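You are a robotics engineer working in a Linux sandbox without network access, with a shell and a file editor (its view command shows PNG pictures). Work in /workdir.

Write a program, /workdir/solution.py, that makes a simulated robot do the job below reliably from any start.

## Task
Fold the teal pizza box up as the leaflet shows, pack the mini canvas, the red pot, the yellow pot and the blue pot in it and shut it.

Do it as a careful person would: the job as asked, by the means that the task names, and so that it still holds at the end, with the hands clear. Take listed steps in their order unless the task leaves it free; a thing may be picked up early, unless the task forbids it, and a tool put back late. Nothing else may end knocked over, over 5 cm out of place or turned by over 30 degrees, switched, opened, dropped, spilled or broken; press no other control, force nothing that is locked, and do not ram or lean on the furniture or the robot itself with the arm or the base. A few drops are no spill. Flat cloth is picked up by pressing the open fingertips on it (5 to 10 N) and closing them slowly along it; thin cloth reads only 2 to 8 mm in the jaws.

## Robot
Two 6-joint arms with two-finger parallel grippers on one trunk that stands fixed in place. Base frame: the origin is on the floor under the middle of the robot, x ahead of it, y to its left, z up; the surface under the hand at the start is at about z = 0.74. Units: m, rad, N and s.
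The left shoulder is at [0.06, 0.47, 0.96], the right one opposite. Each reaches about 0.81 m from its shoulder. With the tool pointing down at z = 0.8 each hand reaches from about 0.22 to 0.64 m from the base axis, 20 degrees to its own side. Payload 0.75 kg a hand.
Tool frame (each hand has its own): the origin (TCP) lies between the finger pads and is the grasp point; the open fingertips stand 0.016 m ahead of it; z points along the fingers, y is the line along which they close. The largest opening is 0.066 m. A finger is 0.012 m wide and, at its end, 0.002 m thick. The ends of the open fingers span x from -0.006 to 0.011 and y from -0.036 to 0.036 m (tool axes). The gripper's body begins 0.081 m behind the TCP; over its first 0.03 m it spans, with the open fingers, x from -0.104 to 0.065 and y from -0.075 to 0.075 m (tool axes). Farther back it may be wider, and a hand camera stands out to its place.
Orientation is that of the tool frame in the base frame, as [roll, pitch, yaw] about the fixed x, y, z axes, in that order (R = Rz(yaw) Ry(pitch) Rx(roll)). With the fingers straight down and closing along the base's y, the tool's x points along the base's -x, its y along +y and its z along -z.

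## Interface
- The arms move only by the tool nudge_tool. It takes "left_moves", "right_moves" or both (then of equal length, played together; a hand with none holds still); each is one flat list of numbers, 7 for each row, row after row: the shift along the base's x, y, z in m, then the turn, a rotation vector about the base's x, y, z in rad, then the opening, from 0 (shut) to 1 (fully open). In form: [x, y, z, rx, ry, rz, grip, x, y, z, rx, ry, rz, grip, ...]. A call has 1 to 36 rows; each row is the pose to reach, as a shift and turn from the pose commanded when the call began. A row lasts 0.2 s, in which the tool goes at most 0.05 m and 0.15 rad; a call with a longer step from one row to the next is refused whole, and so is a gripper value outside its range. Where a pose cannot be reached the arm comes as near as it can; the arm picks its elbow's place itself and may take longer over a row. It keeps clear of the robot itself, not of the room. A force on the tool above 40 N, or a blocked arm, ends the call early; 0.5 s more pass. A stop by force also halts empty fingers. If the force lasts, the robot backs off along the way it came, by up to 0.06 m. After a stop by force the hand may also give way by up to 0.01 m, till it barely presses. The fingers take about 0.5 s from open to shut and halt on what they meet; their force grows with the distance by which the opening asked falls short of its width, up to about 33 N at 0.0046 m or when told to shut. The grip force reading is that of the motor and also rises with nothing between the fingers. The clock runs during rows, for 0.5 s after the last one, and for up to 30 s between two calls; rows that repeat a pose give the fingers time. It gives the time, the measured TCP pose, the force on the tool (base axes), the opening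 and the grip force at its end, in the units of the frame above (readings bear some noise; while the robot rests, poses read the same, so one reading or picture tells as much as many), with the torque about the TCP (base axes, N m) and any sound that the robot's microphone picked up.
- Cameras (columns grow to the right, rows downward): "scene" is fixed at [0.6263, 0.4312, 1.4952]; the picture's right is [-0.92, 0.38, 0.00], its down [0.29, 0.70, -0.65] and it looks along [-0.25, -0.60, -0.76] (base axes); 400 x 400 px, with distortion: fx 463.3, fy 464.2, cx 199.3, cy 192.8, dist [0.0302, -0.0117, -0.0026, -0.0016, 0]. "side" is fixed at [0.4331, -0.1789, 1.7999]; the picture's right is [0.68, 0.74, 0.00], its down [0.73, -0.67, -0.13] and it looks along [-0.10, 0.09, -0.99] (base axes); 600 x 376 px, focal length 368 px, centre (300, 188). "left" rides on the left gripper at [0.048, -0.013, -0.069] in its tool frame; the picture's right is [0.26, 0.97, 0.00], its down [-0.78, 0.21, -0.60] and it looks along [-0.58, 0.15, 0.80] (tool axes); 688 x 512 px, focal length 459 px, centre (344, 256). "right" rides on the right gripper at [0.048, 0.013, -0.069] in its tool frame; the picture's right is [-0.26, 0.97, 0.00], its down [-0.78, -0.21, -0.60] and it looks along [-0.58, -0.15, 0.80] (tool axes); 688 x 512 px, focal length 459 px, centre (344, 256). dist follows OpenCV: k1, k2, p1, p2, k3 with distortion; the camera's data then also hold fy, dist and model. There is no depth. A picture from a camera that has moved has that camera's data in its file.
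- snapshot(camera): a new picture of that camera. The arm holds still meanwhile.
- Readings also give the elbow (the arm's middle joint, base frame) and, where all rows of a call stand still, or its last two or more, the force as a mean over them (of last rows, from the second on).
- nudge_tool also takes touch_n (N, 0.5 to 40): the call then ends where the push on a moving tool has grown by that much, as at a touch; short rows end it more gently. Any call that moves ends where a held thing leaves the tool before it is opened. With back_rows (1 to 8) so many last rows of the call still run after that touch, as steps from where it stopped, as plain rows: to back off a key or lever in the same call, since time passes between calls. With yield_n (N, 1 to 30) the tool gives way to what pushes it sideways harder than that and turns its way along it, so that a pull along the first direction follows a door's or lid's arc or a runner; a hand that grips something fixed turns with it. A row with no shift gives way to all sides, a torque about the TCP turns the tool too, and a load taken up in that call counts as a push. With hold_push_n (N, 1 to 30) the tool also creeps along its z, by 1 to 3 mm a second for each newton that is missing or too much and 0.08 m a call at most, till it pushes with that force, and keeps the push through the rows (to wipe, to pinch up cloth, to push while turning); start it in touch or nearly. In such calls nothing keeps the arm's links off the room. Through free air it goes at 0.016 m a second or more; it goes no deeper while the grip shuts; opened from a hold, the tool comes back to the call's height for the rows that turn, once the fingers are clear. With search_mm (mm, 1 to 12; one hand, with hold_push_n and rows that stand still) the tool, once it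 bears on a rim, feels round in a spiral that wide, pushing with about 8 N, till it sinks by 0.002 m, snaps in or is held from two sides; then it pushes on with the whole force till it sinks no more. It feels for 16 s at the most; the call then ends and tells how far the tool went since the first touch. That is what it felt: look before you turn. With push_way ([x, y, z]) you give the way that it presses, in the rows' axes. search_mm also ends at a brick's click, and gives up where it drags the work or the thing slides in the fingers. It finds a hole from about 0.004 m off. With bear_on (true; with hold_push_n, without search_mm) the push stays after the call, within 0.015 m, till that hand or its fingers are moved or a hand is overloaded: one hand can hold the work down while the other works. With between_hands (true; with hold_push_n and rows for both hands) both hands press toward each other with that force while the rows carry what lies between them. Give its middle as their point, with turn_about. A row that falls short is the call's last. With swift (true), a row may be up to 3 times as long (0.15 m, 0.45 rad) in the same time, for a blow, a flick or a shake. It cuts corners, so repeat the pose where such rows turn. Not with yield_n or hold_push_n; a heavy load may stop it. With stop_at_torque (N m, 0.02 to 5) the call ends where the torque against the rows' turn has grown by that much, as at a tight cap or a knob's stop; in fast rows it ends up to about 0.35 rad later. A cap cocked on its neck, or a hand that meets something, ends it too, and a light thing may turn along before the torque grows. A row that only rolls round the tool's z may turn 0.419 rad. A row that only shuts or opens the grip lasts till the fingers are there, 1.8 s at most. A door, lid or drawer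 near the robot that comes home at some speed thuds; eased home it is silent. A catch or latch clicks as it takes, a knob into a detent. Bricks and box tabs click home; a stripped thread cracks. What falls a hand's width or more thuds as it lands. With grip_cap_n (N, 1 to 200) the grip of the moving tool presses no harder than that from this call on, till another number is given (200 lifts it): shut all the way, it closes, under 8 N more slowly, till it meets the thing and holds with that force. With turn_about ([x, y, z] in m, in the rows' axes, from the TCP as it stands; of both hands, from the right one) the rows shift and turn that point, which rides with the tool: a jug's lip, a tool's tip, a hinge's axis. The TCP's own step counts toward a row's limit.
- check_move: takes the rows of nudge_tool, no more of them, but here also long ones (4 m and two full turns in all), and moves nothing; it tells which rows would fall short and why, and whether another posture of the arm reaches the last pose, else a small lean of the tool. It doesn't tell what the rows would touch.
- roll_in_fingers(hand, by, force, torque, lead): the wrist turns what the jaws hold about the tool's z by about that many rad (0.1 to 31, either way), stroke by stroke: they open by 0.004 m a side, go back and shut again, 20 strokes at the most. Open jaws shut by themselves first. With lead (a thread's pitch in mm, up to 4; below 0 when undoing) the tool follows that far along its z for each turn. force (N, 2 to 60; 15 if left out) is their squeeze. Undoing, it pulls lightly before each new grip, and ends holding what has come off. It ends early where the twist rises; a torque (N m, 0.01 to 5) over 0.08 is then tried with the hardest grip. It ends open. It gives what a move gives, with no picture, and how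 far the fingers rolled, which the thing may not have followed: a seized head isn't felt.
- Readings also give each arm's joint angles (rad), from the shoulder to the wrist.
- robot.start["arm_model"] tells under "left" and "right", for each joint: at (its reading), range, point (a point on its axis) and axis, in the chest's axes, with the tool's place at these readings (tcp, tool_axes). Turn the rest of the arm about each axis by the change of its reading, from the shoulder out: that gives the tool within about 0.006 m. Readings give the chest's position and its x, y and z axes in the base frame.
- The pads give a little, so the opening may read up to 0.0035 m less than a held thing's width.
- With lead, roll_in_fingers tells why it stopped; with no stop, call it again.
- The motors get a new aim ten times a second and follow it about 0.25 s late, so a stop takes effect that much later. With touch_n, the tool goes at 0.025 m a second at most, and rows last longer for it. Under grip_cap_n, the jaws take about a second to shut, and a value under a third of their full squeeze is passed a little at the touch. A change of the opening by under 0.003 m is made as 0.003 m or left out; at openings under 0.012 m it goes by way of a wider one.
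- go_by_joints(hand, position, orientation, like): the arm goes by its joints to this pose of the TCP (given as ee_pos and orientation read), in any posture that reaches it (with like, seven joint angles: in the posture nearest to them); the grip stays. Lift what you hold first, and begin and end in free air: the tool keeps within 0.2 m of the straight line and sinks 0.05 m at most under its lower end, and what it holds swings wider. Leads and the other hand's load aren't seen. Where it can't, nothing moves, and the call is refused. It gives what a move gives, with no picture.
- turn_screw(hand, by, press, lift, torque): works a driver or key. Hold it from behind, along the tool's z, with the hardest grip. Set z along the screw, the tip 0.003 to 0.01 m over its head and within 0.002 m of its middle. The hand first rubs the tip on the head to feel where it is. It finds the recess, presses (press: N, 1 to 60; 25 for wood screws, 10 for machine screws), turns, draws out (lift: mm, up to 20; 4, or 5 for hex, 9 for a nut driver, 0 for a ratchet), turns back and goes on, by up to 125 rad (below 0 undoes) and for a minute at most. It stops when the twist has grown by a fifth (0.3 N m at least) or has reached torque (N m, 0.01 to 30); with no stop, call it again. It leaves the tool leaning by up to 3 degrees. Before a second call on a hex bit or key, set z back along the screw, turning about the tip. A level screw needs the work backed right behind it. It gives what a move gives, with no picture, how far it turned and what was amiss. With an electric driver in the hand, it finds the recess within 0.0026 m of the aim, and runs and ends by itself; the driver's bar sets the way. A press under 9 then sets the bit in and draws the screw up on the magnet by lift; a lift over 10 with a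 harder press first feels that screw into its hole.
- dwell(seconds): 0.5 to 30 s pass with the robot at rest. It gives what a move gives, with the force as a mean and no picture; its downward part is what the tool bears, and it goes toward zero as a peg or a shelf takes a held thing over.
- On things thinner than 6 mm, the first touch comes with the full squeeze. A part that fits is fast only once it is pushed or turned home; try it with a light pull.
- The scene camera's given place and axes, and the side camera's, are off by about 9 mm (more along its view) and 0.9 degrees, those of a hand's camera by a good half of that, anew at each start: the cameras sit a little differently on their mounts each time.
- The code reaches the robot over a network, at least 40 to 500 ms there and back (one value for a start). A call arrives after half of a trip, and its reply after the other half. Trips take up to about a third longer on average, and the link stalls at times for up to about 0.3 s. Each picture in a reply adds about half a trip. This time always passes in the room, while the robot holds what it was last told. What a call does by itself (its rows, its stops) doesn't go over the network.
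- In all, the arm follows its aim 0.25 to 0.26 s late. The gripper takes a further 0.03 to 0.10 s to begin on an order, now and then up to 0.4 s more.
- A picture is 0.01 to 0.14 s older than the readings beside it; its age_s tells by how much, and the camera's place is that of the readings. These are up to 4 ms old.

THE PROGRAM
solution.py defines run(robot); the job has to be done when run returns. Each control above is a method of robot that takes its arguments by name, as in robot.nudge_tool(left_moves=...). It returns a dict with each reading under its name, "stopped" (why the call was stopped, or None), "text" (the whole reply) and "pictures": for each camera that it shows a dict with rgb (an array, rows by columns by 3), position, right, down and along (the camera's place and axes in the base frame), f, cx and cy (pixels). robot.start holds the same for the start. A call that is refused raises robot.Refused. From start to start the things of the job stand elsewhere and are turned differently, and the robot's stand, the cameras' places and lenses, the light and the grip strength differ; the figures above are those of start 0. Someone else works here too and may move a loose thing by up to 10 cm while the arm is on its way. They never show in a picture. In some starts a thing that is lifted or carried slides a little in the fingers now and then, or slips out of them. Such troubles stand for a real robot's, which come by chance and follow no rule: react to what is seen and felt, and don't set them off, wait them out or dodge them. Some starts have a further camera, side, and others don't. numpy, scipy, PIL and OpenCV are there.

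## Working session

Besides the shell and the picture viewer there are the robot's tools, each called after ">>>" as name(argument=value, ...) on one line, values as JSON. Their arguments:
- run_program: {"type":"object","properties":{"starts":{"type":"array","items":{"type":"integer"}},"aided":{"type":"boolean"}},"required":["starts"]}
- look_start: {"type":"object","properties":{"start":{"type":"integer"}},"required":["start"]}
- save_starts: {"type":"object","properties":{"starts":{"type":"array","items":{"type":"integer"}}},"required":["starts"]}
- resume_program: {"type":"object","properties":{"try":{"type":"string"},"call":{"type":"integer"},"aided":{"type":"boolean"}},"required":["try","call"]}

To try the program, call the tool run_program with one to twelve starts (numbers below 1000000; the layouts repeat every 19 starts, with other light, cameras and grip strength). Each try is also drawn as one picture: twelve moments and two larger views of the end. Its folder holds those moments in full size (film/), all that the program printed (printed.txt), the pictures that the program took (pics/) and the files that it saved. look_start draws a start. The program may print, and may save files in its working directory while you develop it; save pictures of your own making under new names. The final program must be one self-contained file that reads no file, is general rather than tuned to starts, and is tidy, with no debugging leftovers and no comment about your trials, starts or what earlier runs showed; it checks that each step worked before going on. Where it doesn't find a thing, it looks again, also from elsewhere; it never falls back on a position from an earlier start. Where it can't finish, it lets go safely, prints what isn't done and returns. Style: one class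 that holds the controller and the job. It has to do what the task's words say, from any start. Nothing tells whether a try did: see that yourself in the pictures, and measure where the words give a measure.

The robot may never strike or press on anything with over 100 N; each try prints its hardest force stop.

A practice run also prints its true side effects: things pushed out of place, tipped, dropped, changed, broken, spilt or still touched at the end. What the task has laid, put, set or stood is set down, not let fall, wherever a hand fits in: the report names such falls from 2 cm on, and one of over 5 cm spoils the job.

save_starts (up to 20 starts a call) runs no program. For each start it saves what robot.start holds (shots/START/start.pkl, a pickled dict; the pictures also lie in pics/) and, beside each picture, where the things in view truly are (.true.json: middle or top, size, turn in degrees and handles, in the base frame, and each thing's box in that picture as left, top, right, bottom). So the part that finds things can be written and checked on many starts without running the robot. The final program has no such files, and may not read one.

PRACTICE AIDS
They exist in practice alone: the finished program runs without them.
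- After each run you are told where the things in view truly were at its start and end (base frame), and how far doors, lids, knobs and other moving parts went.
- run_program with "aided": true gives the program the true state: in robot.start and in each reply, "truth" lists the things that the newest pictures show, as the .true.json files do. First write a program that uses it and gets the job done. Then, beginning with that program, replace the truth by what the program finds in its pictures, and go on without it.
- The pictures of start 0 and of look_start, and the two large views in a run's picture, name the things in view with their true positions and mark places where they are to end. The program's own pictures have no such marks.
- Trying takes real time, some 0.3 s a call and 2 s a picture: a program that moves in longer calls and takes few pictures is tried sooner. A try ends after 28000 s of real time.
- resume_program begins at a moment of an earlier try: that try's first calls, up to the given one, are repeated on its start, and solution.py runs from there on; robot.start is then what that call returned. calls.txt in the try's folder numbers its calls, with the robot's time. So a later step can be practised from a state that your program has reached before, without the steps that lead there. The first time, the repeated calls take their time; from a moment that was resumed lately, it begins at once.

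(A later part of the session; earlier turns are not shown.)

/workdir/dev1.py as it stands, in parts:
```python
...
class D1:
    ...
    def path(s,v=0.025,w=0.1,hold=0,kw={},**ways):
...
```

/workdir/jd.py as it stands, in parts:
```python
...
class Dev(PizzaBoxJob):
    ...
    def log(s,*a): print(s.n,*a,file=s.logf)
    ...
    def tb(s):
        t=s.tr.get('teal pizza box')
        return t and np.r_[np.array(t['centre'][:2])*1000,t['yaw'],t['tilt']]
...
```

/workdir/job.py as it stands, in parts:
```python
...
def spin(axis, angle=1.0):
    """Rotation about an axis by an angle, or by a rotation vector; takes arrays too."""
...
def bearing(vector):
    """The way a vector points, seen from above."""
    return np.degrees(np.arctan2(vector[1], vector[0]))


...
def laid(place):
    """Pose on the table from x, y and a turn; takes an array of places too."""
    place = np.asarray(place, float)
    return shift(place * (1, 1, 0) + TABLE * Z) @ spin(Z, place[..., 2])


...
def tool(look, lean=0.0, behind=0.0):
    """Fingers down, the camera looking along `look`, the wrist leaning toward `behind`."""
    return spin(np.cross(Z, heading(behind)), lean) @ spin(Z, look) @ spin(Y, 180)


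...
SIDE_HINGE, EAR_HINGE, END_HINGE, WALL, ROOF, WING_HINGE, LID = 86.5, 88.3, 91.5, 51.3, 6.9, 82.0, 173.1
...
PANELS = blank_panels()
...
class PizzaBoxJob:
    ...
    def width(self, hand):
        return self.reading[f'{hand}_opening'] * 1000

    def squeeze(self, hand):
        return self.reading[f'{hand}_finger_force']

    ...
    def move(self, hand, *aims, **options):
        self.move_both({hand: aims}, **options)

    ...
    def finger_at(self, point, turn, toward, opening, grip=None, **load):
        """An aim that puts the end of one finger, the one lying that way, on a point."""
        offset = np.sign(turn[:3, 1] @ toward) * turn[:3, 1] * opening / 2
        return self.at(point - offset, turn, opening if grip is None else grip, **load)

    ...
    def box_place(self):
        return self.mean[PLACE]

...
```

```bash
cd /workdir; sed -n 250,460p src/f_fold.py; cat src/g_end.py
```

```text
        self.pause(4)
        self.move('left', *(finger(*way) for way in ((44, 80, 48), (48, 55, 52), (60, 35, 58), (130, 25, 58))))
        self.drop_side()
        self.expect({'wall top': 1, 'inner wall': 1}, 2)
        self.disturb(5, 3)

    def curl_front_wall(self):
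        """Push the wall top and the inner wall over with one finger, the other backing the wall.

        The finger keeps sliding toward the creases, so that the tabs stay clear of the floor.
        """
        def aim(y, height, lean, opening, push=0, press=0):
            return self.finger_at((0, y, height), tool(180, lean, 270), Y, opening, force=(0, push, -press))

        self.glide('left', aim(-215, 105, 50, 40))
        self.move('left', aim(-195, 58, 50, 40))
        self.suspicions = [{'front wall': 50, 'wall top': top, 'inner wall': inner}
                           for top, inner in ((10, 5), (50, 55))]
        self.expect({'front wall': 90, 'wall top': 75, 'inner wall': 100}, 3)
        for way in ((-150, 72, 50, 50), (-110, 84, 52, 66, 1), (-72, 86, 48, 66, 2.5, 2), (-53, 78, 42, 54, 1.5, 3),
                    (-42, 60, 24, 55, 0.5, 4), (-49, 44, 10, 44, 1, 4), (-58, 30, 0, 35, 1, 3), (-67, 23, 0, 27, 0, 3),
                    (-73, 19, 0, 21, 0, 3)):
            self.move('left', aim(*way), step=12, grip_cap_n=200)

    def latch_front_wall(self):
        """Draw the doubled wall down between the jaws and press on its top till the tabs click."""
        def aim(y, height, opening, push=0):
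            return self.at((0, y, height), tool(180), opening, force=-push * Z)

        def rock(height, lean, push=0):
            return self.finger_at((0, -93, height), tool(180, lean, 270), -Y, self.width('left'), 0, force=-push * Z)

        self.sounds = ''
        for _ in range(3):
            for height in (17, 14, 13, 13, 13, 13):
                self.move('left', rock(height, 0, 11), wait=2, step=5, grip_cap_n=7)
                self.move('left', rock(height, 0), wait=3, grip_cap_n=24)
                if self.width('left') < 13:
                    break
                self.move('left', rock(height, 14), wait=2, turn=4)
                if self.width('left') < 14:
                    break
            if not 6 < self.width('left') < 15:
                raise Setback('the front wall is not in the jaws')
            self.move('left', aim(-87.5, 22, 0), wait=2)
            self.move('left', aim(-87.5, 18, 0, 10), aim(-87.5, 14, 0, 16), aim(-87.5, 11, 0, 16),
                      step=4, wait=2, grip_cap_n=14)
            if self.width('left') < 9.6:
                break
            self.move('left', aim(-87.5, 14, 0), aim(-87.5, 14, 20), aim(-87.5, 25, 20))
        self.move('left', aim(-87.5, 12, 0), aim(-87.5, 12, 30), wait=2)
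        self.move('left', aim(-87.5, 75, 30))
        self.release('right')
        self.move('right', self.at((0, 170, 110), tool(-90, 30, 90)))
        self.move('left', aim(-85.5, 75, 0), aim(-85.5, 62, 0), wait=1)
        self.settle('left')
        self.move('left', aim(-85.5, 54, 0, 3), aim(-85.5, 54, 0, 20), step=4, wait=3)
        self.move('left', aim(-85.5, 56, 0), aim(-85.5, 100, 0))
        self.disturb(3, 1)
        if 'click' not in self.sounds:
            raise Setback('the tabs have not clicked')
        self.suspicions = []
        self.expect({'front wall': 89.5, 'wall top': 89, 'inner wall': 90.5}, 1)
        self.expect({f'{side} {part}': 89.5 for side in SIDE for part in ('side', 'front ear')}, 1)

    def fold_front_wall(self):
        self.inspect(('right', 40, 0, -120, 140), ('left', 20, -120, 140, 150))
        if self.angle('front wall') < 30:
            self.raise_front_wall()
            self.inspect(('right', 0, 0, -120, 160), ('left', 0, -120, 150, 150))
        if self.angle('front wall') < 30:
            raise Setback('the front wall has not come up')
        self.park('left')
        self.hold('right', 0, 55, tool(-90, 30, 90))
        if self.angle('front wall') < 80:
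            self.curl_front_wall()
        else:
            self.glide('left', self.front_grip(50, lift=75))
            self.move('left', self.front_grip(50))
        self.latch_front_wall()

    def front_grip(self, opening, push=0, lift=0):
        """The aim at which the left hand holds the box by its front wall."""
        return self.at((0, -88, 22 + lift), tool(180), opening, force=-push * Z)

    def grab_front(self):
        self.glide('left', self.front_grip(40, lift=75))
        self.move('left', self.front_grip(40))
        self.settle('left')
        self.clamp('left', self.front_grip(0), 'front wall', 9, 22)
        self.arms['left'].busy = True
        self.carry_box(self.box_place())

    def tipped(self):
        """How far the left hand has tipped the box up."""
        return np.degrees(np.arcsin(self.frame[2, 1]))

    def lead_box(self, level, tilt):
        """Take it that the left hand brings the box to a level pose, tipped up over its front edge."""
        frame = level @ about(FRONT_EDGE, X, tilt)
        pose = frame @ np.linalg.inv(self.frame) @ box_pose(self.mean)
        self.frame = frame
        self.mean[BOX] = *pose[:3, 3], np.degrees(np.arcsin(pose[2, 1])), 0, bearing(pose[:3, 0]) % 360
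        self.assume(LEVEL, self.mean[LEVEL] if tilt else (TABLE, 0, 0), (4, 2.5, 1) if tilt else (0.3, 0.1, 0.1))
        self.arms['left'].unload = Aim(level @ np.linalg.inv(frame) @ self.front_grip(0).pose)
        return self.front_grip(0, 8)

    def carry_box(self, place, tilt=0):
        """Slide the box to a place by its front wall and tip it up so far."""
        tipped = self.tipped()
        start = self.frame @ about(FRONT_EDGE, X, -tipped)
        aims = [self.lead_box(between(start, laid(place), part), tipped + part * (tilt - tipped))
                for part in (0.25, 0.5, 0.75, 1)]
        self.move('left', *(Aim(aim.pose) for aim in aims), aims[-1], step=12, turn=4)
        self.disturb(2, 1 + length(difference(start, laid(place))[0]) / 25)
        if self.width('left') < 5:
            raise Setback('the front wall has slipped from the jaws')

    def drop_front(self):
        self.move('left', self.front_grip(0), self.front_grip(28), wait=1)
        self.arms['left'].unload = None
        self.release('left')

    def fold_back_ears(self):
        self.inspect(('right', 0, 90, -120, 150), ('left', 0, -80, 130, 130))
        self.grab_front()
        for name in ('right back ear', 'left back ear'):
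            if self.angle(name) < 78:
                self.fold_ear('right', name)

    def watch_lid(self):
        """Look at the lid from above, while the left hand holds the box."""
        self.park('right')
        target = self.on_panel('lid', shift(250 * Y), {})[:3, 3]
        self.track_box(self.view('scene'), self.peer('right', target, self.box_place()[2] - 150, 170))

    def take_panel(self, name, grip):
        """Bring the right jaws over a panel's edge and shut them on it."""
        aim = Aim(self.on_panel(name, grip, {}), OPEN)
        self.glide('right', aim._replace(pose=aim.pose @ shift(-BACK_OFF * Z)))
        self.move('right', aim)
        self.settle('right')
        self.clamp('right', aim, name, 3, 25)

    def swing(self, name, grip, crease, top, rest):
        """With a panel in the right jaws, turn a crease far over, let it take a set and let go."""
        def arc(start, end):
            angles = np.linspace(start, end, int(abs(end - start) / 8) + 2)
            return [Aim(self.on_panel(name, grip, {crease: angle})) for angle in angles]

        self.move('right', *arc(self.angle(crease), top), turn=8)
        self.pause(7)
        held = self.width('right') > 0.9
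        self.move('right', *arc(top, rest), turn=8)
        self.move('right', Aim(self.goal('right'), 34), wait=1)
        self.move('right', Aim(self.goal('right') @ shift(-BACK_OFF * Z)))
        self.expect({crease: rest}, 5 if held else 25)
        if not held:
            raise Setback(f'the {name} has slipped from the jaws')

    def take_box(self):
        if not self.arms['left'].busy:
            self.inspect(('right', 0, 90, -120, 170), ('left', 0, -80, 130, 130))
            self.grab_front()

    def raise_lid(self):
        """Tip the box up to get hold of the flap, and swing the back wall and the lid upright."""
        self.take_box()
        self.carry_box(FOR_LID)
        self.carry_box(FOR_LID, np.clip(34 - self.angle('back wall'), 0, 34))
        self.expect({'back wall': self.angle('back wall') - 2, 'lid': -1}, 2)
        self.watch_lid()
        self.take_panel('flap', FLAP_GRIP)
        ways, tipped, angle = {'left': [], 'right': []}, self.tipped(), self.angle('back wall')
        for part in np.linspace(0, 1, 7)[1:]:
            ways['left'].append(self.lead_box(laid(FOR_LID), tipped * (1 - part)))
            self.mean[CREASE['back wall']] = angle + (50 - angle) * part
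            ways['right'].append(Aim(self.on_panel('flap', FLAP_GRIP, {})))
        self.move_both(ways, step=15, turn=4)
        self.swing('flap', FLAP_GRIP, 'back wall', 100, 38)
        self.expect({'lid': 0, 'flap': 0}, 4)
        self.watch_lid()
        if self.angle('back wall') + self.angle('lid') < 20:
            raise Setback('the lid does not stay up')

    def fold_wings(self):
        """Clamp each wing slantwise from the lid's free end, so that the hand can swing it far over."""
        self.take_box()
        self.carry_box(FOR_LID, np.clip(53 - self.angle('back wall') - self.angle('lid'), 0, 30))
        self.watch_lid()
        for name, x in (('right wing', 1), ('left wing', -1)):
            if self.angle(name) < 82:
                grip = jaws((x * (WING_HINGE + 24), 271, 0), -heading(90 - 32 * x), -x * Z)
                self.take_panel(name, grip)
                self.swing(name, grip, name, 152, 88)
                self.expect({'flap': -19}, 8)

    def fold_flap(self):
        self.take_box()
        self.carry_box(FOR_LID)
        self.watch_lid()
        self.take_panel('flap', FLAP_GRIP)
        self.swing('flap', FLAP_GRIP, 'flap', 120, 70)

    # --------------------------------------------------------------------------- packing

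    def plan_packing(self, name):
        """The most upright way for the left hand to take a thing and set it in its berth."""
        berth = carry(box_pose(self.mean), (*BERTHS[name], 2 * HALF_CARD))
        for lean in range(0, 26, 5):
            grasp = self.grasp('left', name, lean)
            for look in (90, 105) if grasp is not None else ():
                motion = self.delivery(name, grasp, berth, self.box_place()[2] + look)
                if self.reaches('left', motion @ grasp, shift(OVER_WALL * Z) @ motion @ grasp,
                                shift(OVER_WALL * Z) @ grasp):
                    return grasp, motion
        return None

    def packed(self, name):
        """Whether a thing lies in the box, clear of where the wings and the flap will go."""
        points = carry(np.linalg.inv(box_pose(self.mean)) @ self.places[name], THINGS[name].points)
        return abs(points[:, :2]).max() < 76

    def pack(self, name):
        if self.arms['left'].busy:
            self.carry_box(FOR_PACKING)
            self.drop_front()
            self.inspect(('right', 0, 120, -120, 190), ('left', 0, -40, 130, 150), ('left', 0, 0, 90, 100))
        for _ in range(4):
            self.locate(name)
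            if self.packed(name):
                return
            plan = self.plan_packing(name)
            if plan:
                self.transfer('left', name, *plan, OVER_WALL)
            else:
                self.set_aside(name, self.box_points(), 630)
        raise Setback(f'the {name} is not in the box')

    def shut(self):
        """Push the lid over with the right hand while a left finger tucks the flap in."""
        def left(y, height, force=(0, 0, 0)):
            return self.at((0, y, height), tool(180, 45, 270), 0, force=force)

        def right(angle, reach, lean, room=0, push=0):
            wall = about(END_HINGE * Y + HALF_CARD * Z, X, min(angle, 90))
            lid = wall @ about((END_HINGE + WALL) * Y + HALF_CARD * Z, X, max(angle - 90, 0))
            point = carry(lid, (0, END_HINGE + WALL + reach, HALF_CARD - 2 - room))
            return self.finger_at(point, tool(180, lean, 90), -Y, np.interp(angle, (95, 130), (OPEN, 0)),
                                  force=push * lid[:3, 2])

        self.take_box()
        self.carry_box(FOR_LID)
        self.drop_front()
        self.inspect(('right', 0, 150, -120, 200), ('left', 0, -60, 130, 140))
        self.park('right')
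        self.glide('left', left(-84, 85))
        self.move('left', left(-84, 60), left(-84, 54, -8 * Z), step=8)
        self.arms['left'].busy = True
        self.glide('right', right(40, 260, 45))
        self.move('right', right(20, 230, 58), right(20, 162, 58))
        for way in ((45, 158, 58), (70, 150, 50), (90, 130, 38), (110, 100, 30), (130, 85, 25), (145, 80, 25), (158, 80, 25)):
            self.move('right', right(*way, push=1), step=12)
        self.move('left', left(-100, 62), left(-105, 92))
        self.move('left', left(-68, 98, 2 * Y), step=8)
        self.move_both({'left': [left(-76, 62, 2 * Y)], 'right': [right(170, 80, 25, push=2)]}, step=6)
        self.move('left', left(-110, 66), left(-140, 100))
        self.move('right', right(180, 80, 25, push=10), step=5, wait=2)
        self.pause(7)
        self.move('right', right(180, 80, 25, room=2), right(180, 80, 25, room=60), step=10)
        self.arms['left'].busy = False
        self.expect({'back wall': 89, 'lid': 92, 'flap': 86}, 3)
        self.disturb(5, 2)
        self.inspect(('right', 0, 0, -120, 180), ('left', 0, -40, 110, 150))
        if abs(self.angle('back wall') + self.angle('lid') - 181) > 5:
            raise Setback('the lid is not shut')

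    # --------------------------------------------------------------------------- the job

    def let_go(self):
        """Set down what the hands hold, open them and take them away."""
        for hand in sorted(SIDE, key=lambda hand: self.arms[hand].busy):
            arm = self.arms[hand]
            moves = [lambda: self.move(hand, arm.unload, step=12)] if arm.unload else []
            moves += [lambda: self.move(hand, Aim(self.tip(hand), min(self.width(hand) + 16, OPEN)), wait=2),
                      lambda: self.move(hand, Aim(self.goal(hand) @ shift(-45 * Z)), step=15),
                      lambda: self.park(hand)]
            for move in moves:
                with suppress(Setback):
                    move()
            arm.busy, arm.unload = False, None
        self.assume(LEVEL, (TABLE, 0, 0), (0.3, 0.1, 0.1))

    def steps(self):
        yield 'finding the blank', self.find_blank
        for hand in ('right', 'left'):
            yield f'sighting the {hand} arm', partial(self.calibrate, hand)
        yield 'finding the things', self.find_things
        yield 'making room', self.clear_workplace
        yield 'raising the sides', self.fold_sides
        yield 'turning the front ears in', self.fold_front_ears
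        yield 'locking the front wall', self.fold_front_wall
        yield 'turning the back ears in', self.fold_back_ears
        yield 'raising the lid', self.raise_lid
        yield 'folding the wings', self.fold_wings
        yield 'folding the flap', self.fold_flap
        for name in THINGS:
            yield f'packing the {name}', partial(self.pack, name)
        yield 'shutting the box', self.shut

    def attempt(self, step):
        """Do a step; after a setback let go and try again. Gives the last setback if it fails."""
        for _ in range(4):
            try:
                return step()
            except Setback as setback:
                trouble = setback
                self.let_go()
                self.disturb(8, 4)
        return trouble

    def run(self):
        steps = list(self.steps())
        for done, (title, step) in enumerate(steps):
            trouble = self.attempt(step)
            if trouble:
                print(f'Stopped at {title}: {trouble}. Not done: {", ".join(name for name, _ in steps[done:])}.')
                return
        for hand in SIDE:
            with suppress(Setback):
                self.park(hand)
        print('The box is folded, packed and shut.')


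def run(robot):
    PizzaBoxJob(robot).run()
```

```bash
cd /workdir; cat jd.py lg.sh ls.py ed.py; ls runs | tail -30; df -h . | tail -1
```

```text
import sys,pickle,copy,time,glob,traceback
from job import *
import job,ut
SH={'right side':'Rs','left side':'Ls','right front ear':'Rfe','left front ear':'Lfe','right back ear':'Rbe','left back ear':'Lbe','front wall':'fw','wall top':'top','inner wall':'iw','back wall':'bw','lid':'lid','right wing':'Rw','left wing':'Lw','flap':'flap'}
def tname(n): return n.replace('teal pizza box ','').replace('lid wing','wing').replace('lid flap','flap')
class Dev(PizzaBoxJob):
    def __init__(s,robot,state=None):
        s.t0=time.time(); s.n=0; s.tr={}; s.fresh={}; s.views=[]; s.states={}; s.logf=open('log.txt','w',buffering=1); s.title=''; s.fails=[]
        super().__init__(robot)
        if state:
            S=pickle.load(open(glob.glob(f'/workdir/runs/{state[0]:03d}_start{state[1]}/states.pkl')[0],'rb')); s.__dict__.update(S[state[2]])
        s.upd(robot.start)
    def log(s,*a): print(s.n,*a,file=s.logf)
    def upd(s,r):
        if r.get('truth'): s.fresh={tname(t['name']):t for t in r['truth']}; s.tr.update(s.fresh)
    def call(s,control,**k):
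        r=super().call(control,**k); s.n+=1; s.upd(r)
        x=[l[:150] for l in r['text'].split('\n') if 'reach' in l or 'heard' in l or 'short' in l]
        if r.get('stopped') or x: s.log('!!',r.get('stopped'),x)
        return r
    def tb(s):
        t=s.tr.get('teal pizza box')
        return t and np.r_[np.array(t['centre'][:2])*1000,t['yaw'],t['tilt']]
    def truth(s):
        t=s.tb()
        if t is None: return ''
        return f"| {t[0]:.0f},{t[1]:.0f},{t[2]%360:.0f}"+(f' t{t[3]:.0f}' if t[3]>1 else '')+' '+' '.join(f"{v}={s.tr[k]['now']:.0f}" for k,v in SH.items() if k in s.fresh and abs(s.tr[k]['now'])>1.5)
    def err(s):
        t=s.tb()
        if t is None: return ''
        e=s.box_place()-t[:3]
        return f"e({e[0]:.0f},{e[1]:.0f},{wrap(e[2]):.1f},t{s.mean[BOX][3]-t[3]:.0f}) "+' '.join(f"{v}{s.angle(k)-s.tr[k]['now']:+.0f}" for k,v in SH.items() if k in s.fresh and abs(s.angle(k)-s.tr[k]['now'])>3.5)
    def move_both(s,ways,**k):
        try: super().move_both(ways,**k)
        finally:
            f=sys._getframe(1); f=f.f_back if f.f_code.co_name=='move' else f; I=np.linalg.inv(s.frame); s.keep()
            s.log(f'  m {f.f_code.co_name}:{f.f_lineno}',*(f"{h[0]}{(I@s.tip(h))[:3,3].round().astype(int)} e{(I[:3,:3]@(s.tip(h)-s.goal(h))[:3,3]).round().astype(int)} o{s.width(h):.1f}/{s.squeeze(h):.0f}" for h in SIDE if h in ways or s.arms[h].busy),s.truth())
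    def absorb(s,v):
        r=super().absorb(v); s.log(f'  v {len(s.views)-1} {v.camera} {r:.0f}',s.err()); return r
    def spot(s,v,name,near=None):
        r=super().spot(v,name,near)
        if name in s.tr and (near is not None or r[0]>1): s.log(f'  s {len(s.views)-1} {v.camera} {name} {"near" if near is not None else ""} {r[0]:.1f}',(r[1][:2,3]-np.array(s.tr[name]['centre'][:2])*1000).round())
        return r
    def view(s,camera,reply=None):
        v=super().view(camera,reply); v.n=s.n; p=dict(v.picture)
        s.views.append(dict(camera=camera,jpg=cv2.imencode('.png',p.pop('rgb'))[1],picture=p,joints=getattr(v,'joints',None),opening=getattr(v,'opening',None),truth=copy.deepcopy(s.tr),fresh=list(s.fresh),n=s.n,mean=s.mean.copy(),cov=s.cov.copy(),title=s.title))
        return v
    def keep(s): s.states[s.n]=copy.deepcopy({k:v for k,v in s.__dict__.items() if k not in('robot','views','states','reading','logf','fresh','arms','tr','outlooks','t0')}|dict(arms={h:SimpleNamespace(**dict(vars(a),backdrop=-1.0)) for h,a in s.arms.items()},tr={k:v for k,v in s.tr.items() if k in THINGS or k=='teal pizza box'}))
    def dump(s): pickle.dump(s.views,open('views.pkl','wb')); pickle.dump(s.states,open('states.pkl','wb'))
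    def go(s,first=0,last=99,tries=4,pre=None):
        try:
            for k,(title,step) in list(enumerate(s.steps()))[first:last+1]:
                s.title=title; n=[0]
                def wrapped():
                    n[0]+=1
                    if n[0]>tries: raise KeyboardInterrupt
                    try: (pre if pre and k==first and n[0]==1 else step)()
                    except Setback as e:
                        tb=traceback.extract_tb(e.__traceback__); s.log('SETBACK',e,[f'{f.name}:{f.lineno}' for f in tb[1:] if 'job' in f.filename],s.truth()); s.fails.append(f'{k}:{s.n}:{str(e)[:50]}'); raise
                t=s.attempt(wrapped); s.keep(); s.log(f'STEP {k} {title} t={s.reading["clock"]:.0f} wall={time.time()-s.t0:.0f} cpu={time.process_time():.0f}',s.truth(),s.err())
                if t: print('FAILED',k,end=' '); break
            else:
                for h in SIDE: s.park(h)
        except KeyboardInterrupt: print('FAILED',k,end=' ')
        except Exception: print(traceback.format_exc()[-500:])
        finally: s.dump(); print(s.fails,s.truth())
def load(run,st='*'):
    V=pickle.load(open(glob.glob(f'/workdir/runs/{run:03d}_start{st}/views.pkl')[0],'rb'))
    for v in V: v['picture']['rgb']=cv2.imdecode(v.pop('jpg'),1)
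    return V
class Off(PizzaBoxJob):
    "offline replay"
    def __init__(s):
        class R: start=ut.start(17)
        super().__init__(R)
    def mk(s,d):
        v=SimpleNamespace(camera=d['camera'],picture=d['picture'],teal=tealness(d['picture']['rgb']),card=tealness(d['picture']['rgb'],4),joints=d['joints'],opening=d['opening']); s.mask_robot(v); return v
    def draw(s,v,g=.7):
        im=(255*(v.picture['rgb']/255)**g).astype(np.uint8); pn,e=s.visible_edges(v,s.mean)
        for u in project(v.picture,on_panels(s.panels_in_camera(v,s.mean),pn,e[0])): cv2.circle(im,tuple(np.int32(u*8).tolist()),12,(255,255,0),-1,shift=3)
        if v.camera in SIDE:
            for k in(-1,1): cv2.polylines(im,[np.int32(project(v.picture,carry(s.tip_in_camera(v,s.mean),finger_outline(v.opening,k))))],False,(255,0,255))
        return im
def truebox(T):
    b=ut.boxpose({('teal pizza box '+k if 'teal' not in k else k).replace(' flap',' lid flap'):t for k,t in T.items()}); return np.array([b[0]*1000,b[1]*1000,np.degrees(b[2])])
#!/bin/sh
# lg.sh rundir from to [pattern]
grep -v "peer\|rise" runs/$1*/log.txt | awk -v a=$2 -v b=$3 '$1>=a && $1<=b' | grep -E "${4:-.}" | sed -E 's/ (Rs|Ls|Rfe|Lfe)=(8[5-9]|9[0-9])//g; s/ (Rbe|Lbe)=(-[0-9]+|88|89|90)//g; s/   m / /; s/ +/ /g; s/\[ /[/g; s/_front_wall//' | cut -c1-${W:-150}
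import sys,re,glob
for f in sorted(glob.glob(sys.argv[1])):
    L=[l for l in open(f) if 'lift_side' in l]
    src=open(f.replace('log.txt','../../job.py')).read().split('\n')
    out=[];first=None
    for l in L:
        m=re.match(r'(\d+)\s+m lift_side:(\d+) r\[\s*(\S+)\s+(\S+)\s+(\S+)\] e\[\s*(\S+)\s+(\S+)\s+(\S+)\] o(\S+)/(\d+) \|(.*)',l)
        if not m: out.append('X'); continue
        n,ln=int(m[1]),int(m[2]); first=first or ln; d=ln-first
        nm='Ls' if int(m[3])<0 else 'Rs'; a=re.search(nm+r'=(\S+)',m[11]); a=a[1] if a else '0'
        if d==0: out.append(f'\n   {nm} z{m[5]}')
        elif d==12: out.append(f'[{m[9]}/{m[10]}')
        elif d==33: out.append(f'{a}/{m[10]} e{m[6]}]')
        elif d in(37,42): out.append(a)
    print(f.split('/')[1],' '.join(out)[:1100])
def sub(f,*pairs):
    f='/workdir/src/'+f+'.py' if '.' not in f else f
    s=open(f).read()
    for a,b in pairs:
        if isinstance(a,tuple):
            i=s.index(a[0]); a=s[i:s.index(a[1],i) if a[1] else None]
        assert s.count(a)==1,(f,a,s.count(a)); s=s.replace(a,b)
    open(f,'w').write(s)
063_start20
063_start21
063_start22
063_start23
063_start26
063_start29
063_start31
063_start32
063_start33
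064_start36
064_start38
064_start50
064_start52
065_start55
065_start57
065_start61
065_start67
065_start70
065_start71
066_start76
066_start80
066_start86
066_start89
066_start90
066_start93
067_start93
068_start93
069_start93
070_start86
071_start86
/dev/vda        252G  3.2G   79G   4% /
```

```bash
cd /workdir; cat > solution.py <<'EOF'
import os,sys; sys.path.insert(0,'/workdir')
os.environ['OMP_NUM_THREADS']=os.environ['OPENBLAS_NUM_THREADS']='1'
from jd import *
def run(robot):
    self=s=Dev(robot,(66,86,138)); name='left side'
    hand, outward = 'right', PANELS[name].outward
    inner = outward * (SIDE_HINGE - 7) + Y * (55 - 15 * outward[0])
    level, wide = -2.5, 65.0
    def aim(roll, span, grip=None, push=20, height=4.5, yaw=0, inward=0):
        turn = spin(Z, yaw) @ tool(-90, roll, bearing(-outward))
        lever = 14 * turn[:3, 2] - np.sign(turn[:3, 1] @ outward) * turn[:3, 1] * span / 2
        torque = np.clip((roll - level - 1.5) / 4, 0, 1) * np.cross(lever, -push * Z)
        return self.finger_at(inner + height * Z, turn, -outward, span, grip and max(grip, 0), force=-push * Z-inward*outward, torque=torque)
    def arc(start, end, *spans, **load):
        return [aim(roll, *spans, **load) for roll in np.linspace(start, end, int(abs(end - start) / 5) + 2)[1:]]
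    off=s.box_place()-s.tb()[:3]
    for cap,push,dl,tops,inset in ((10,20,-.4,(6,12,18,18,12,5),7),(10,20,-.4,(7,14,21,21,14,5),7),(10,20,-.4,(7,14,21,21,14,5),7)):
        roll=level+dl; span=53+inset; inner = outward * (SIDE_HINGE - inset) + Y * 70
        self.move(hand,aim(roll,wide,push=0,height=10)); s.frame=laid(s.tb()[:3]+off)
        self.move(hand,aim(roll,wide,push=0,height=10),aim(roll,wide,push=2,height=5),aim(roll,wide,push=push),step=6)
        s.log('try',cap,push,dl,tops,inset)
        self.move(hand, aim(roll, span, span - 9,push=push), wait=3, grip_cap_n=cap)
        span=self.width(hand)
        self.move(hand,*(aim(roll+t,span,span-9,push=push) for t in tops),turn=8)
        s.log('down',self.squeeze(hand),self.width(hand),s.tr[name]['now'])
        self.move(hand, aim(roll+5, span, wide, push=12),wait=2)
        self.move(hand, *arc(roll+5, level + 1, wide))
        s.log('rest',s.tr[name]['now'])
        if s.tr[name]['now']>2: break
EOF
```

```text
(no output)
```

>>> resume_program(try="066_start86", call=138, aided=true)

```text
start 86: the program ran to its end; ended at 292 s after 18 calls; force stops 0; side effects: kit box is still touched; picture: runs/072_start86/film.png
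truly, at the start (base frame, m): teal pizza box middle [0.311, -0.148, 0.741], turned 113.0 degrees; mini canvas middle [0.627, 0.188, 0.749], turned -86.0 degrees; teal pizza box inside top [0.31, -0.149, 0.743], turned 113.0 degrees; red pot middle [0.498, 0.257, 0.75], turned -38.0 degrees; yellow pot middle [0.311, 0.074, 0.75], turned 130.0 degrees; blue pot middle [0.467, 0.076, 0.75], turned -54.0 degrees; teal pizza box front wall middle [0.419, -0.102, 0.741], turned to -0.0 degrees (shut 90.0, open 0.0); teal pizza box right side middle [0.267, -0.045, 0.741], turned to 0.0 degrees (shut 90.0, open 0.0); teal pizza box wall top middle [0.446, -0.091, 0.741], turned to -0.0 degrees (shut 90.0, open 0.0); teal pizza box right front ear middle [0.375, 0.001, 0.741], turned to -0.0 degrees (shut 90.0, open 0.0); teal pizza box left side middle [0.355, -0.251, 0.741], turned to 0.0 degrees (shut 90.0, open 0.0); teal pizza box back wall middle [0.203, -0.194, 0.741], turned to -0.0 degrees (shut 90.0, open 0.0); teal pizza box inner wall middle [0.472, -0.079, 0.741], turned to 0.0 degrees (shut 90.0, open 0.0); teal pizza box left front ear middle [0.463, -0.205, 0.741], turned to -0.0 degrees (shut 90.0, open 0.0); teal pizza box right back ear middle [0.16, -0.091, 0.741], turned to 0.0 degrees (shut 90.0, open 0.0); teal pizza box left back ear middle [0.248, -0.297, 0.741], turned to 0.0 degrees (shut 90.0, open 0.0)
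truly, at the end (base frame, m): teal pizza box middle [0.403, -0.066, 0.741], turned 163.0 degrees; mini canvas middle [0.627, 0.188, 0.749], turned -86.0 degrees; teal pizza box inside top [0.402, -0.067, 0.743], turned 163.0 degrees; red pot middle [0.498, 0.257, 0.75], turned -38.0 degrees; yellow pot middle [0.523, 0.17, 0.75], turned 155.0 degrees; blue pot middle [0.566, 0.114, 0.75], turned -44.0 degrees; teal pizza box left back ear middle [0.475, -0.211, 0.742], turned to 0.2 degrees (shut 90.0, open 0.0); teal pizza box left side middle [0.51, -0.099, 0.742], turned to 0.2 degrees (shut 90.0, open 0.0); teal pizza box back wall middle [0.368, -0.178, 0.741], turned to 0.1 degrees (shut 90.0, open 0.0); teal pizza box left lid wing middle [0.431, -0.318, 0.742], turned to 0.0 degrees (shut 90.0, open 0.0); teal pizza box left front ear middle [0.545, 0.013, 0.742], turned to 0.0 degrees (shut 90.0, open 0.0); teal pizza box lid middle [0.334, -0.285, 0.742], turned to -0.1 degrees (shut 90.0, open 0.0); teal pizza box front wall middle [0.438, 0.046, 0.742], turned to 0.3 degrees (shut 90.0, open 0.0); teal pizza box right back ear middle [0.261, -0.144, 0.742], turned to 0.1 degrees (shut 90.0, open 0.0); teal pizza box right side middle [0.296, -0.032, 0.742], turned to 0.2 degrees (shut 90.0, open 0.0); teal pizza box wall top middle [0.446, 0.074, 0.742], turned to -0.0 degrees (shut 90.0, open 0.0)
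truly, parts that move: teal pizza box front wall turns from 90 (shut) to 0 (open) degrees: -0 at the start, -0 to 0.3 on the way, 0.3 at the end; teal pizza box right side turns from 90 (shut) to 0 (open) degrees: 0 at the start, 0 to 0.2 on the way, 0.2 at the end; teal pizza box wall top turns from 90 (shut) to 0 (open) degrees: -0 at the start, -0 to -0 on the way, -0 at the end; teal pizza box right front ear turns from 90 (shut) to 0 (open) degrees: -0 at the start, -0 to -0 on the way, -0 at the end; teal pizza box left side turns from 90 (shut) to 0 (open) degrees: 0 at the start, 0 to 0.5 on the way, 0.2 at the end; teal pizza box back wall turns from 90 (shut) to 0 (open) degrees: -0 at the start, -0 to 0.1 on the way, 0.1 at the end; teal pizza box inner wall turns from 90 (shut) to 0 (open) degrees: 0 at the start, 0 to 0 on the way, 0 at the end; teal pizza box left front ear turns from 90 (shut) to 0 (open) degrees: -0 at the start, -0 to 0.1 on the way, 0 at the end
```

```bash
cd /workdir; cut -c1-140 runs/072*/log.txt
```

```text
139   m run:19 r[-114   68   11] e[-2 -2  2] o66.0/0 | 404,-65,163 
140   m run:20 r[-113   69    3] e[-1 -1  0] o65.2/0 | 404,-65,163 
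140 try 10 20 -0.4 (6, 12, 18, 18, 12, 5) 7
141   m run:22 r[-110   70    3] e[0 0 0] o55.2/8 | 404,-65,163 
142   m run:24 r[-105   71    5] e[ 3  1 -1] o46.4/1 | 404,-65,163 
142 down 0.9 46.4 0.1
143   m run:26 r[-112   71    6] e[-5  1  1] o64.8/0 | 403,-65,163 
144   m run:27 r[-112   71    3] e[ 0  1 -1] o65.2/0 | 403,-65,163 
144 rest 0.1
145   m run:19 r[-111   72    4] e[ 1  2 -4] o65.2/0 | 403,-65,163 
146   m run:20 r[-112   73    2] e[ 0  3 -1] o64.4/0 | 403,-65,163 
146 try 10 20 -0.4 (7, 14, 21, 21, 14, 5) 7
147   m run:22 r[-109   72    3] e[0 2 0] o56.0/8 | 405,-66,163 
148   m run:24 r[-105   71    5] e[ 2  1 -1] o46.4/2 | 405,-66,163 
148 down 1.8 46.4 0.1
149   m run:26 r[-113   71    6] e[-5  1  0] o64.8/0 | 404,-65,163 
150   m run:27 r[-113   71    3] e[-1  1  0] o64.8/0 | 404,-65,163 
150 rest 0.2
151   m run:19 r[-112   71    5] e[ 0  1 -3] o64.8/0 | 403,-66,163 
152   m run:20 r[-113   71    3] e[-1  1  0] o64.0/0 | 403,-66,163 
152 try 10 20 -0.4 (7, 14, 21, 21, 14, 5) 7
153   m run:22 r[-109   72    3] e[0 2 0] o55.6/8 | 405,-66,163 
154   m run:24 r[-105   71    4] e[ 3  1 -1] o46.0/1 | 405,-66,163 
154 down 1.4 46.0 0.1
155   m run:26 r[-112   71    5] e[-4  1 -1] o64.8/0 | 403,-66,163 
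156   m run:27 r[-112   72    2] e[ 0  2 -1] o65.0/0 | 403,-66,163 
156 rest 0.2
```

```bash
cd /workdir; grep -n "def lift_side" job.py; for r in runs/066_start{86,93,76,90,89}; do echo $r; grep "lift_side" $r/log.txt | awk '{print $3}' | sort | uniq -c | tr '\n' ' '; echo; done; W=120 ./lg.sh 066_start86 120 175 lift_side; grep -v "^1.. *m" runs/071*/log.txt | head -40 | cut -c1-120
```

```text
1354:    def lift_side(self, name):
runs/066_start86
      2 lift_side:1376       2 lift_side:1378       4 lift_side:1384      32 lift_side:1388       1 lift_side:1391      32 lift_side:1409      16 lift_side:1413      16 lift_side:1418       2 the 
runs/066_start93
      2 lift_side:1376       2 lift_side:1378       3 lift_side:1384      15 lift_side:1388       5 lift_side:1391       6 lift_side:1401      13 lift_side:1409      13 lift_side:1413       2 lift_side:1425       2 lift_side:1426       2 lift_side:1427 
runs/066_start76
      2 lift_side:1376       2 lift_side:1378       4 lift_side:1384      17 lift_side:1388       5 lift_side:1391       1 lift_side:1395       1 lift_side:1397       8 lift_side:1401      14 lift_side:1409      14 lift_side:1413       2 lift_side:1425       2 lift_side:1426       2 lift_side:1427 
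runs/066_start90
      2 lift_side:1376       2 lift_side:1378       5 lift_side:1384      15 lift_side:1388       3 lift_side:1391      10 lift_side:1401      13 lift_side:1409      13 lift_side:1413       2 lift_side:1425       2 lift_side:1426       2 lift_side:1427 
runs/066_start89
      2 lift_side:1376       2 lift_side:1378       5 lift_side:1384      16 lift_side:1388       5 lift_side:1391       8 lift_side:1401      14 lift_side:1409      14 lift_side:1413       2 lift_side:1425       2 lift_side:1426       2 lift_side:1427 
134 lift_side:1376 r[-114 71 11] e[-2 1 0] o66.0/0 | 403,-64,163 
136 lift_side:1378 r[-111 72 2] e[1 2 -1] o66.0/0 | 403,-64,163 
137 lift_side:1384 r[-110 71 2] e[2 1 -1] o66.0/0 | 403,-64,163 
138 lift_side:1384 r[-111 71 2] e[1 1 -1] o66.0/0 | 403,-64,163 
139 lift_side:1388 r[-109 72 3] e[1 2 -1] o59.4/8 | 405,-65,163 
140 lift_side:1409 r[-108 71 7] e[1 1 -1] o59.0/8 | 405,-65,163 Ls=11
141 lift_side:1413 r[-111 71 3] e[1 1 -1] o66.0/0 | 404,-64,163 
142 lift_side:1388 r[-108 72 3] e[1 2 0] o59.2/8 | 404,-65,163 
143 lift_side:1409 r[-107 72 8] e[1 2 -1] o58.6/8 | 404,-65,163 Ls=14
144 lift_side:1413 r[-110 71 3] e[2 1 -1] o63.6/1 | 404,-64,163 
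145 lift_side:1388 r[-108 71 3] e[1 1 0] o59.2/7 | 404,-64,163 
146 lift_side:1409 r[-105 71 8] e[4 1 -2] o52.8/0 | 404,-65,163 
147 lift_side:1418 r[-110 71 2] e[2 1 -1] o65.8/1 | 402,-64,163 
148 lift_side:1388 r[-106 71 2] e[3 1 -1] o59.0/8 | 402,-64,163 
149 lift_side:1409 r[-103 71 8] e[5 1 -1] o53.8/0 | 403,-64,163 
150 lift_side:1418 r[-108 71 2] e[4 1 -1] o65.4/2 | 402,-64,163 
151 lift_side:1388 r[-107 71 2] e[3 1 -1] o58.8/8 | 403,-64,163 
152 lift_side:1409 r[-106 71 7] e[3 1 -1] o58.4/8 | 403,-64,163 Ls=11
153 lift_side:1413 r[-110 72 2] e[2 2 -1] o66.0/0 | 402,-64,163 
154 lift_side:1388 r[-107 71 2] e[3 1 -1] o58.8/7 | 403,-64,163 
155 lift_side:1409 r[-106 71 9] e[2 1 -1] o58.2/8 | 403,-64,163 Ls=14
156 lift_side:1413 r[-110 71 2] e[2 1 -1] o66.0/0 | 402,-64,163 
157 lift_side:1388 r[-106 70 3] e[3 0 -1] o58.8/8 | 403,-64,163 
158 lift_side:1409 r[-101 72 8] e[7 2 -3] o49.4/0 | 403,-64,163 
159 lift_side:1418 r[-109 71 2] e[3 1 -1] o66.0/2 | 401,-63,163 
160 lift_side:1388 r[-106 70 3] e[4 0 -1] o58.6/8 | 402,-63,163 
161 lift_side:1409 r[-102 71 8] e[6 1 -1] o50.2/0 | 403,-63,163 
162 lift_side:1418 r[-108 71 3] e[4 1 -1] o66.0/2 | 400,-64,163 
163 lift_side:1388 r[-106 71 3] e[4 1 0] o58.6/8 | 402,-64,163 
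164 lift_side:1409 r[-105 71 7] e[3 1 -1] o58.0/8 | 402,-64,163 Ls=11
165 lift_side:1413 r[-109 71 3] e[3 1 -1] o66.0/0 | 402,-64,163 
166 lift_side:1388 r[-106 71 2] e[3 1 -1] o58.2/8 | 402,-64,163 
167 lift_side:1409 r[-105 71 9] e[3 1 -1] o57.6/8 | 402,-64,163 Ls=14
168 lift_side:1413 r[-110 71 3] e[2 1 -1] o66.0/0 | 402,-63,163 
169 lift_side:1388 r[-106 70 3] e[3 0 0] o58.0/8 | 402,-64,163 
170 lift_side:1409 r[-103 71 9] e[5 1 -1] o51.2/0 | 403,-64,163 
171 lift_side:1418 r[-109 71 2] e[3 1 -1] o65.6/1 | 401,-63,163 
172 lift_side:1388 r[-105 71 2] e[4 1 -1] o58.2/6 | 401,-63,163 
173 lift_side:1409 r[-102 71 8] e[6 1 -2] o51.6/0 | 402,-63,163 
174 lift_side:1418 r[-109 71 2] e[3 1 -1] o65.4/1 | 401,-63,163 
175 lift_side:1388 r[-105 71 2] e[4 1 -1] o58.0/8 | 402,-63,163 
140 try 13 28 0 15 7
141   tq [-0.1  -0.33  0.11] [-2.8 -1.  20.2]
142      6 -4.7 7.3 [-0.09 -0.69 -0.15] [-6.5 -8.9 18.1]
143      10 -7.9 10.6 [ 0.06 -0.64  0.22] [-8.5 -9.7 15.9]
144      12 -9.1 0.3 [ 0.08 -0.47  0.1 ] [-5.  -6.  18.9]
145      15 -11.2 0.3 [ 0.05 -0.42  0.12] [-7.7 -6.  18. ]
148 try 16 32 0.7 15 10
149   tq [ 0.06 -0.94 -0.07] [-7.5 -8.5 24.8]
150      6 -4.8 8.4 [ 0.03 -1.09 -0.29] [-4.6 -7.  25.2]
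151      10 -8.2 12.1 [ 0.11 -0.97  0.17] [-5.5 -6.6 23.3]
152      12 -9.4 0.2 [ 0.09 -0.68  0.1 ] [-5.3 -6.1 22.9]
153      15 -11.3 0.2 [ 0.11 -0.64  0.17] [-4.5 -5.  23.5]
156 try 13 28 -0.8 15 10
157   tq [-0.   -0.69  0.14] [-4.3 -4.5 21. ]
158      6 -3.8 7.5 [-0.03 -0.78 -0.31] [-5.5 -7.6 18.8]
159      10 -7.2 11.5 [ 0.05 -0.69  0.18] [-7.4 -7.7 18.2]
160      12 -8.9 12.9 [ 0.07 -0.72  0.25] [-9.  -9.1 18. ]
161      15 -10.7 0.1 [ 0.06 -0.46  0.05] [-5.9 -4.6 18.4]
164 try 7 20 0 15 7
165   tq [-0.26 -0.26  0.06] [ 2.6  2.5 11.6]
166      6 -4.0 6.9 [-0.01 -0.64 -0.23] [-5.6 -7.7 12.3]
167      10 -7.2 0.1 [ 0.03 -0.4   0.  ] [-5.7 -6.  12.4]
168      12 -8.9 0.1 [ 0.05 -0.4   0.08] [-3.7 -6.7 12. ]
169      15 -11.2 0.1 [ 0.11 -0.39  0.07] [-5.3 -6.  12.4]
172 try 10 20 0 13 7
173   tq [-0.09 -0.11  0.01] [ 2.4  3.3 12.4]
174      6 -4.2 7.2 [ 0.04 -0.64 -0.06] [-4.7 -5.6 13.8]
175      10 -7.7 11.0 [-0.06 -0.54  0.17] [-6.3 -7.2 11.5]
176      12 -9.0 0.1 [ 0.04 -0.39 -0.01] [-5.5 -6.4 12.4]
177      13 -10.0 0.1 [ 0.07 -0.39  0.06] [-4.4 -6.8 12.5]
180 try 10 20 0 13.5 7
181   tq [-0.08 -0.19 -0.04] [-1.1 -1.8 11.5]
182      6 -4.1 7.5 [-0.14 -0.6  -0.18] [-4.4 -6.4 12.4]
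183      10 -7.6 11.6 [ 0.11 -0.51  0.13] [-4.5 -6.6 11.7]
184      12 -8.8 0.1 [ 0.1  -0.48  0.06] [-3.1 -5.2 13.1]
185      13.5 -10.0 0.1 [ 0.16 -0.49  0.11] [-4.  -5.8 12.7]
188 try 10 20 0 14 7
189   tq [-0.08 -0.09  0.07] [ 2.3  1.8 12.4]
190      6 -3.9 6.7 [-0.03 -0.65 -0.19] [-4.4 -5.5 13. ]
191      10 -7.3 0.2 [ 0.01 -0.39  0.05] [-4.  -4.8 12.8]
```

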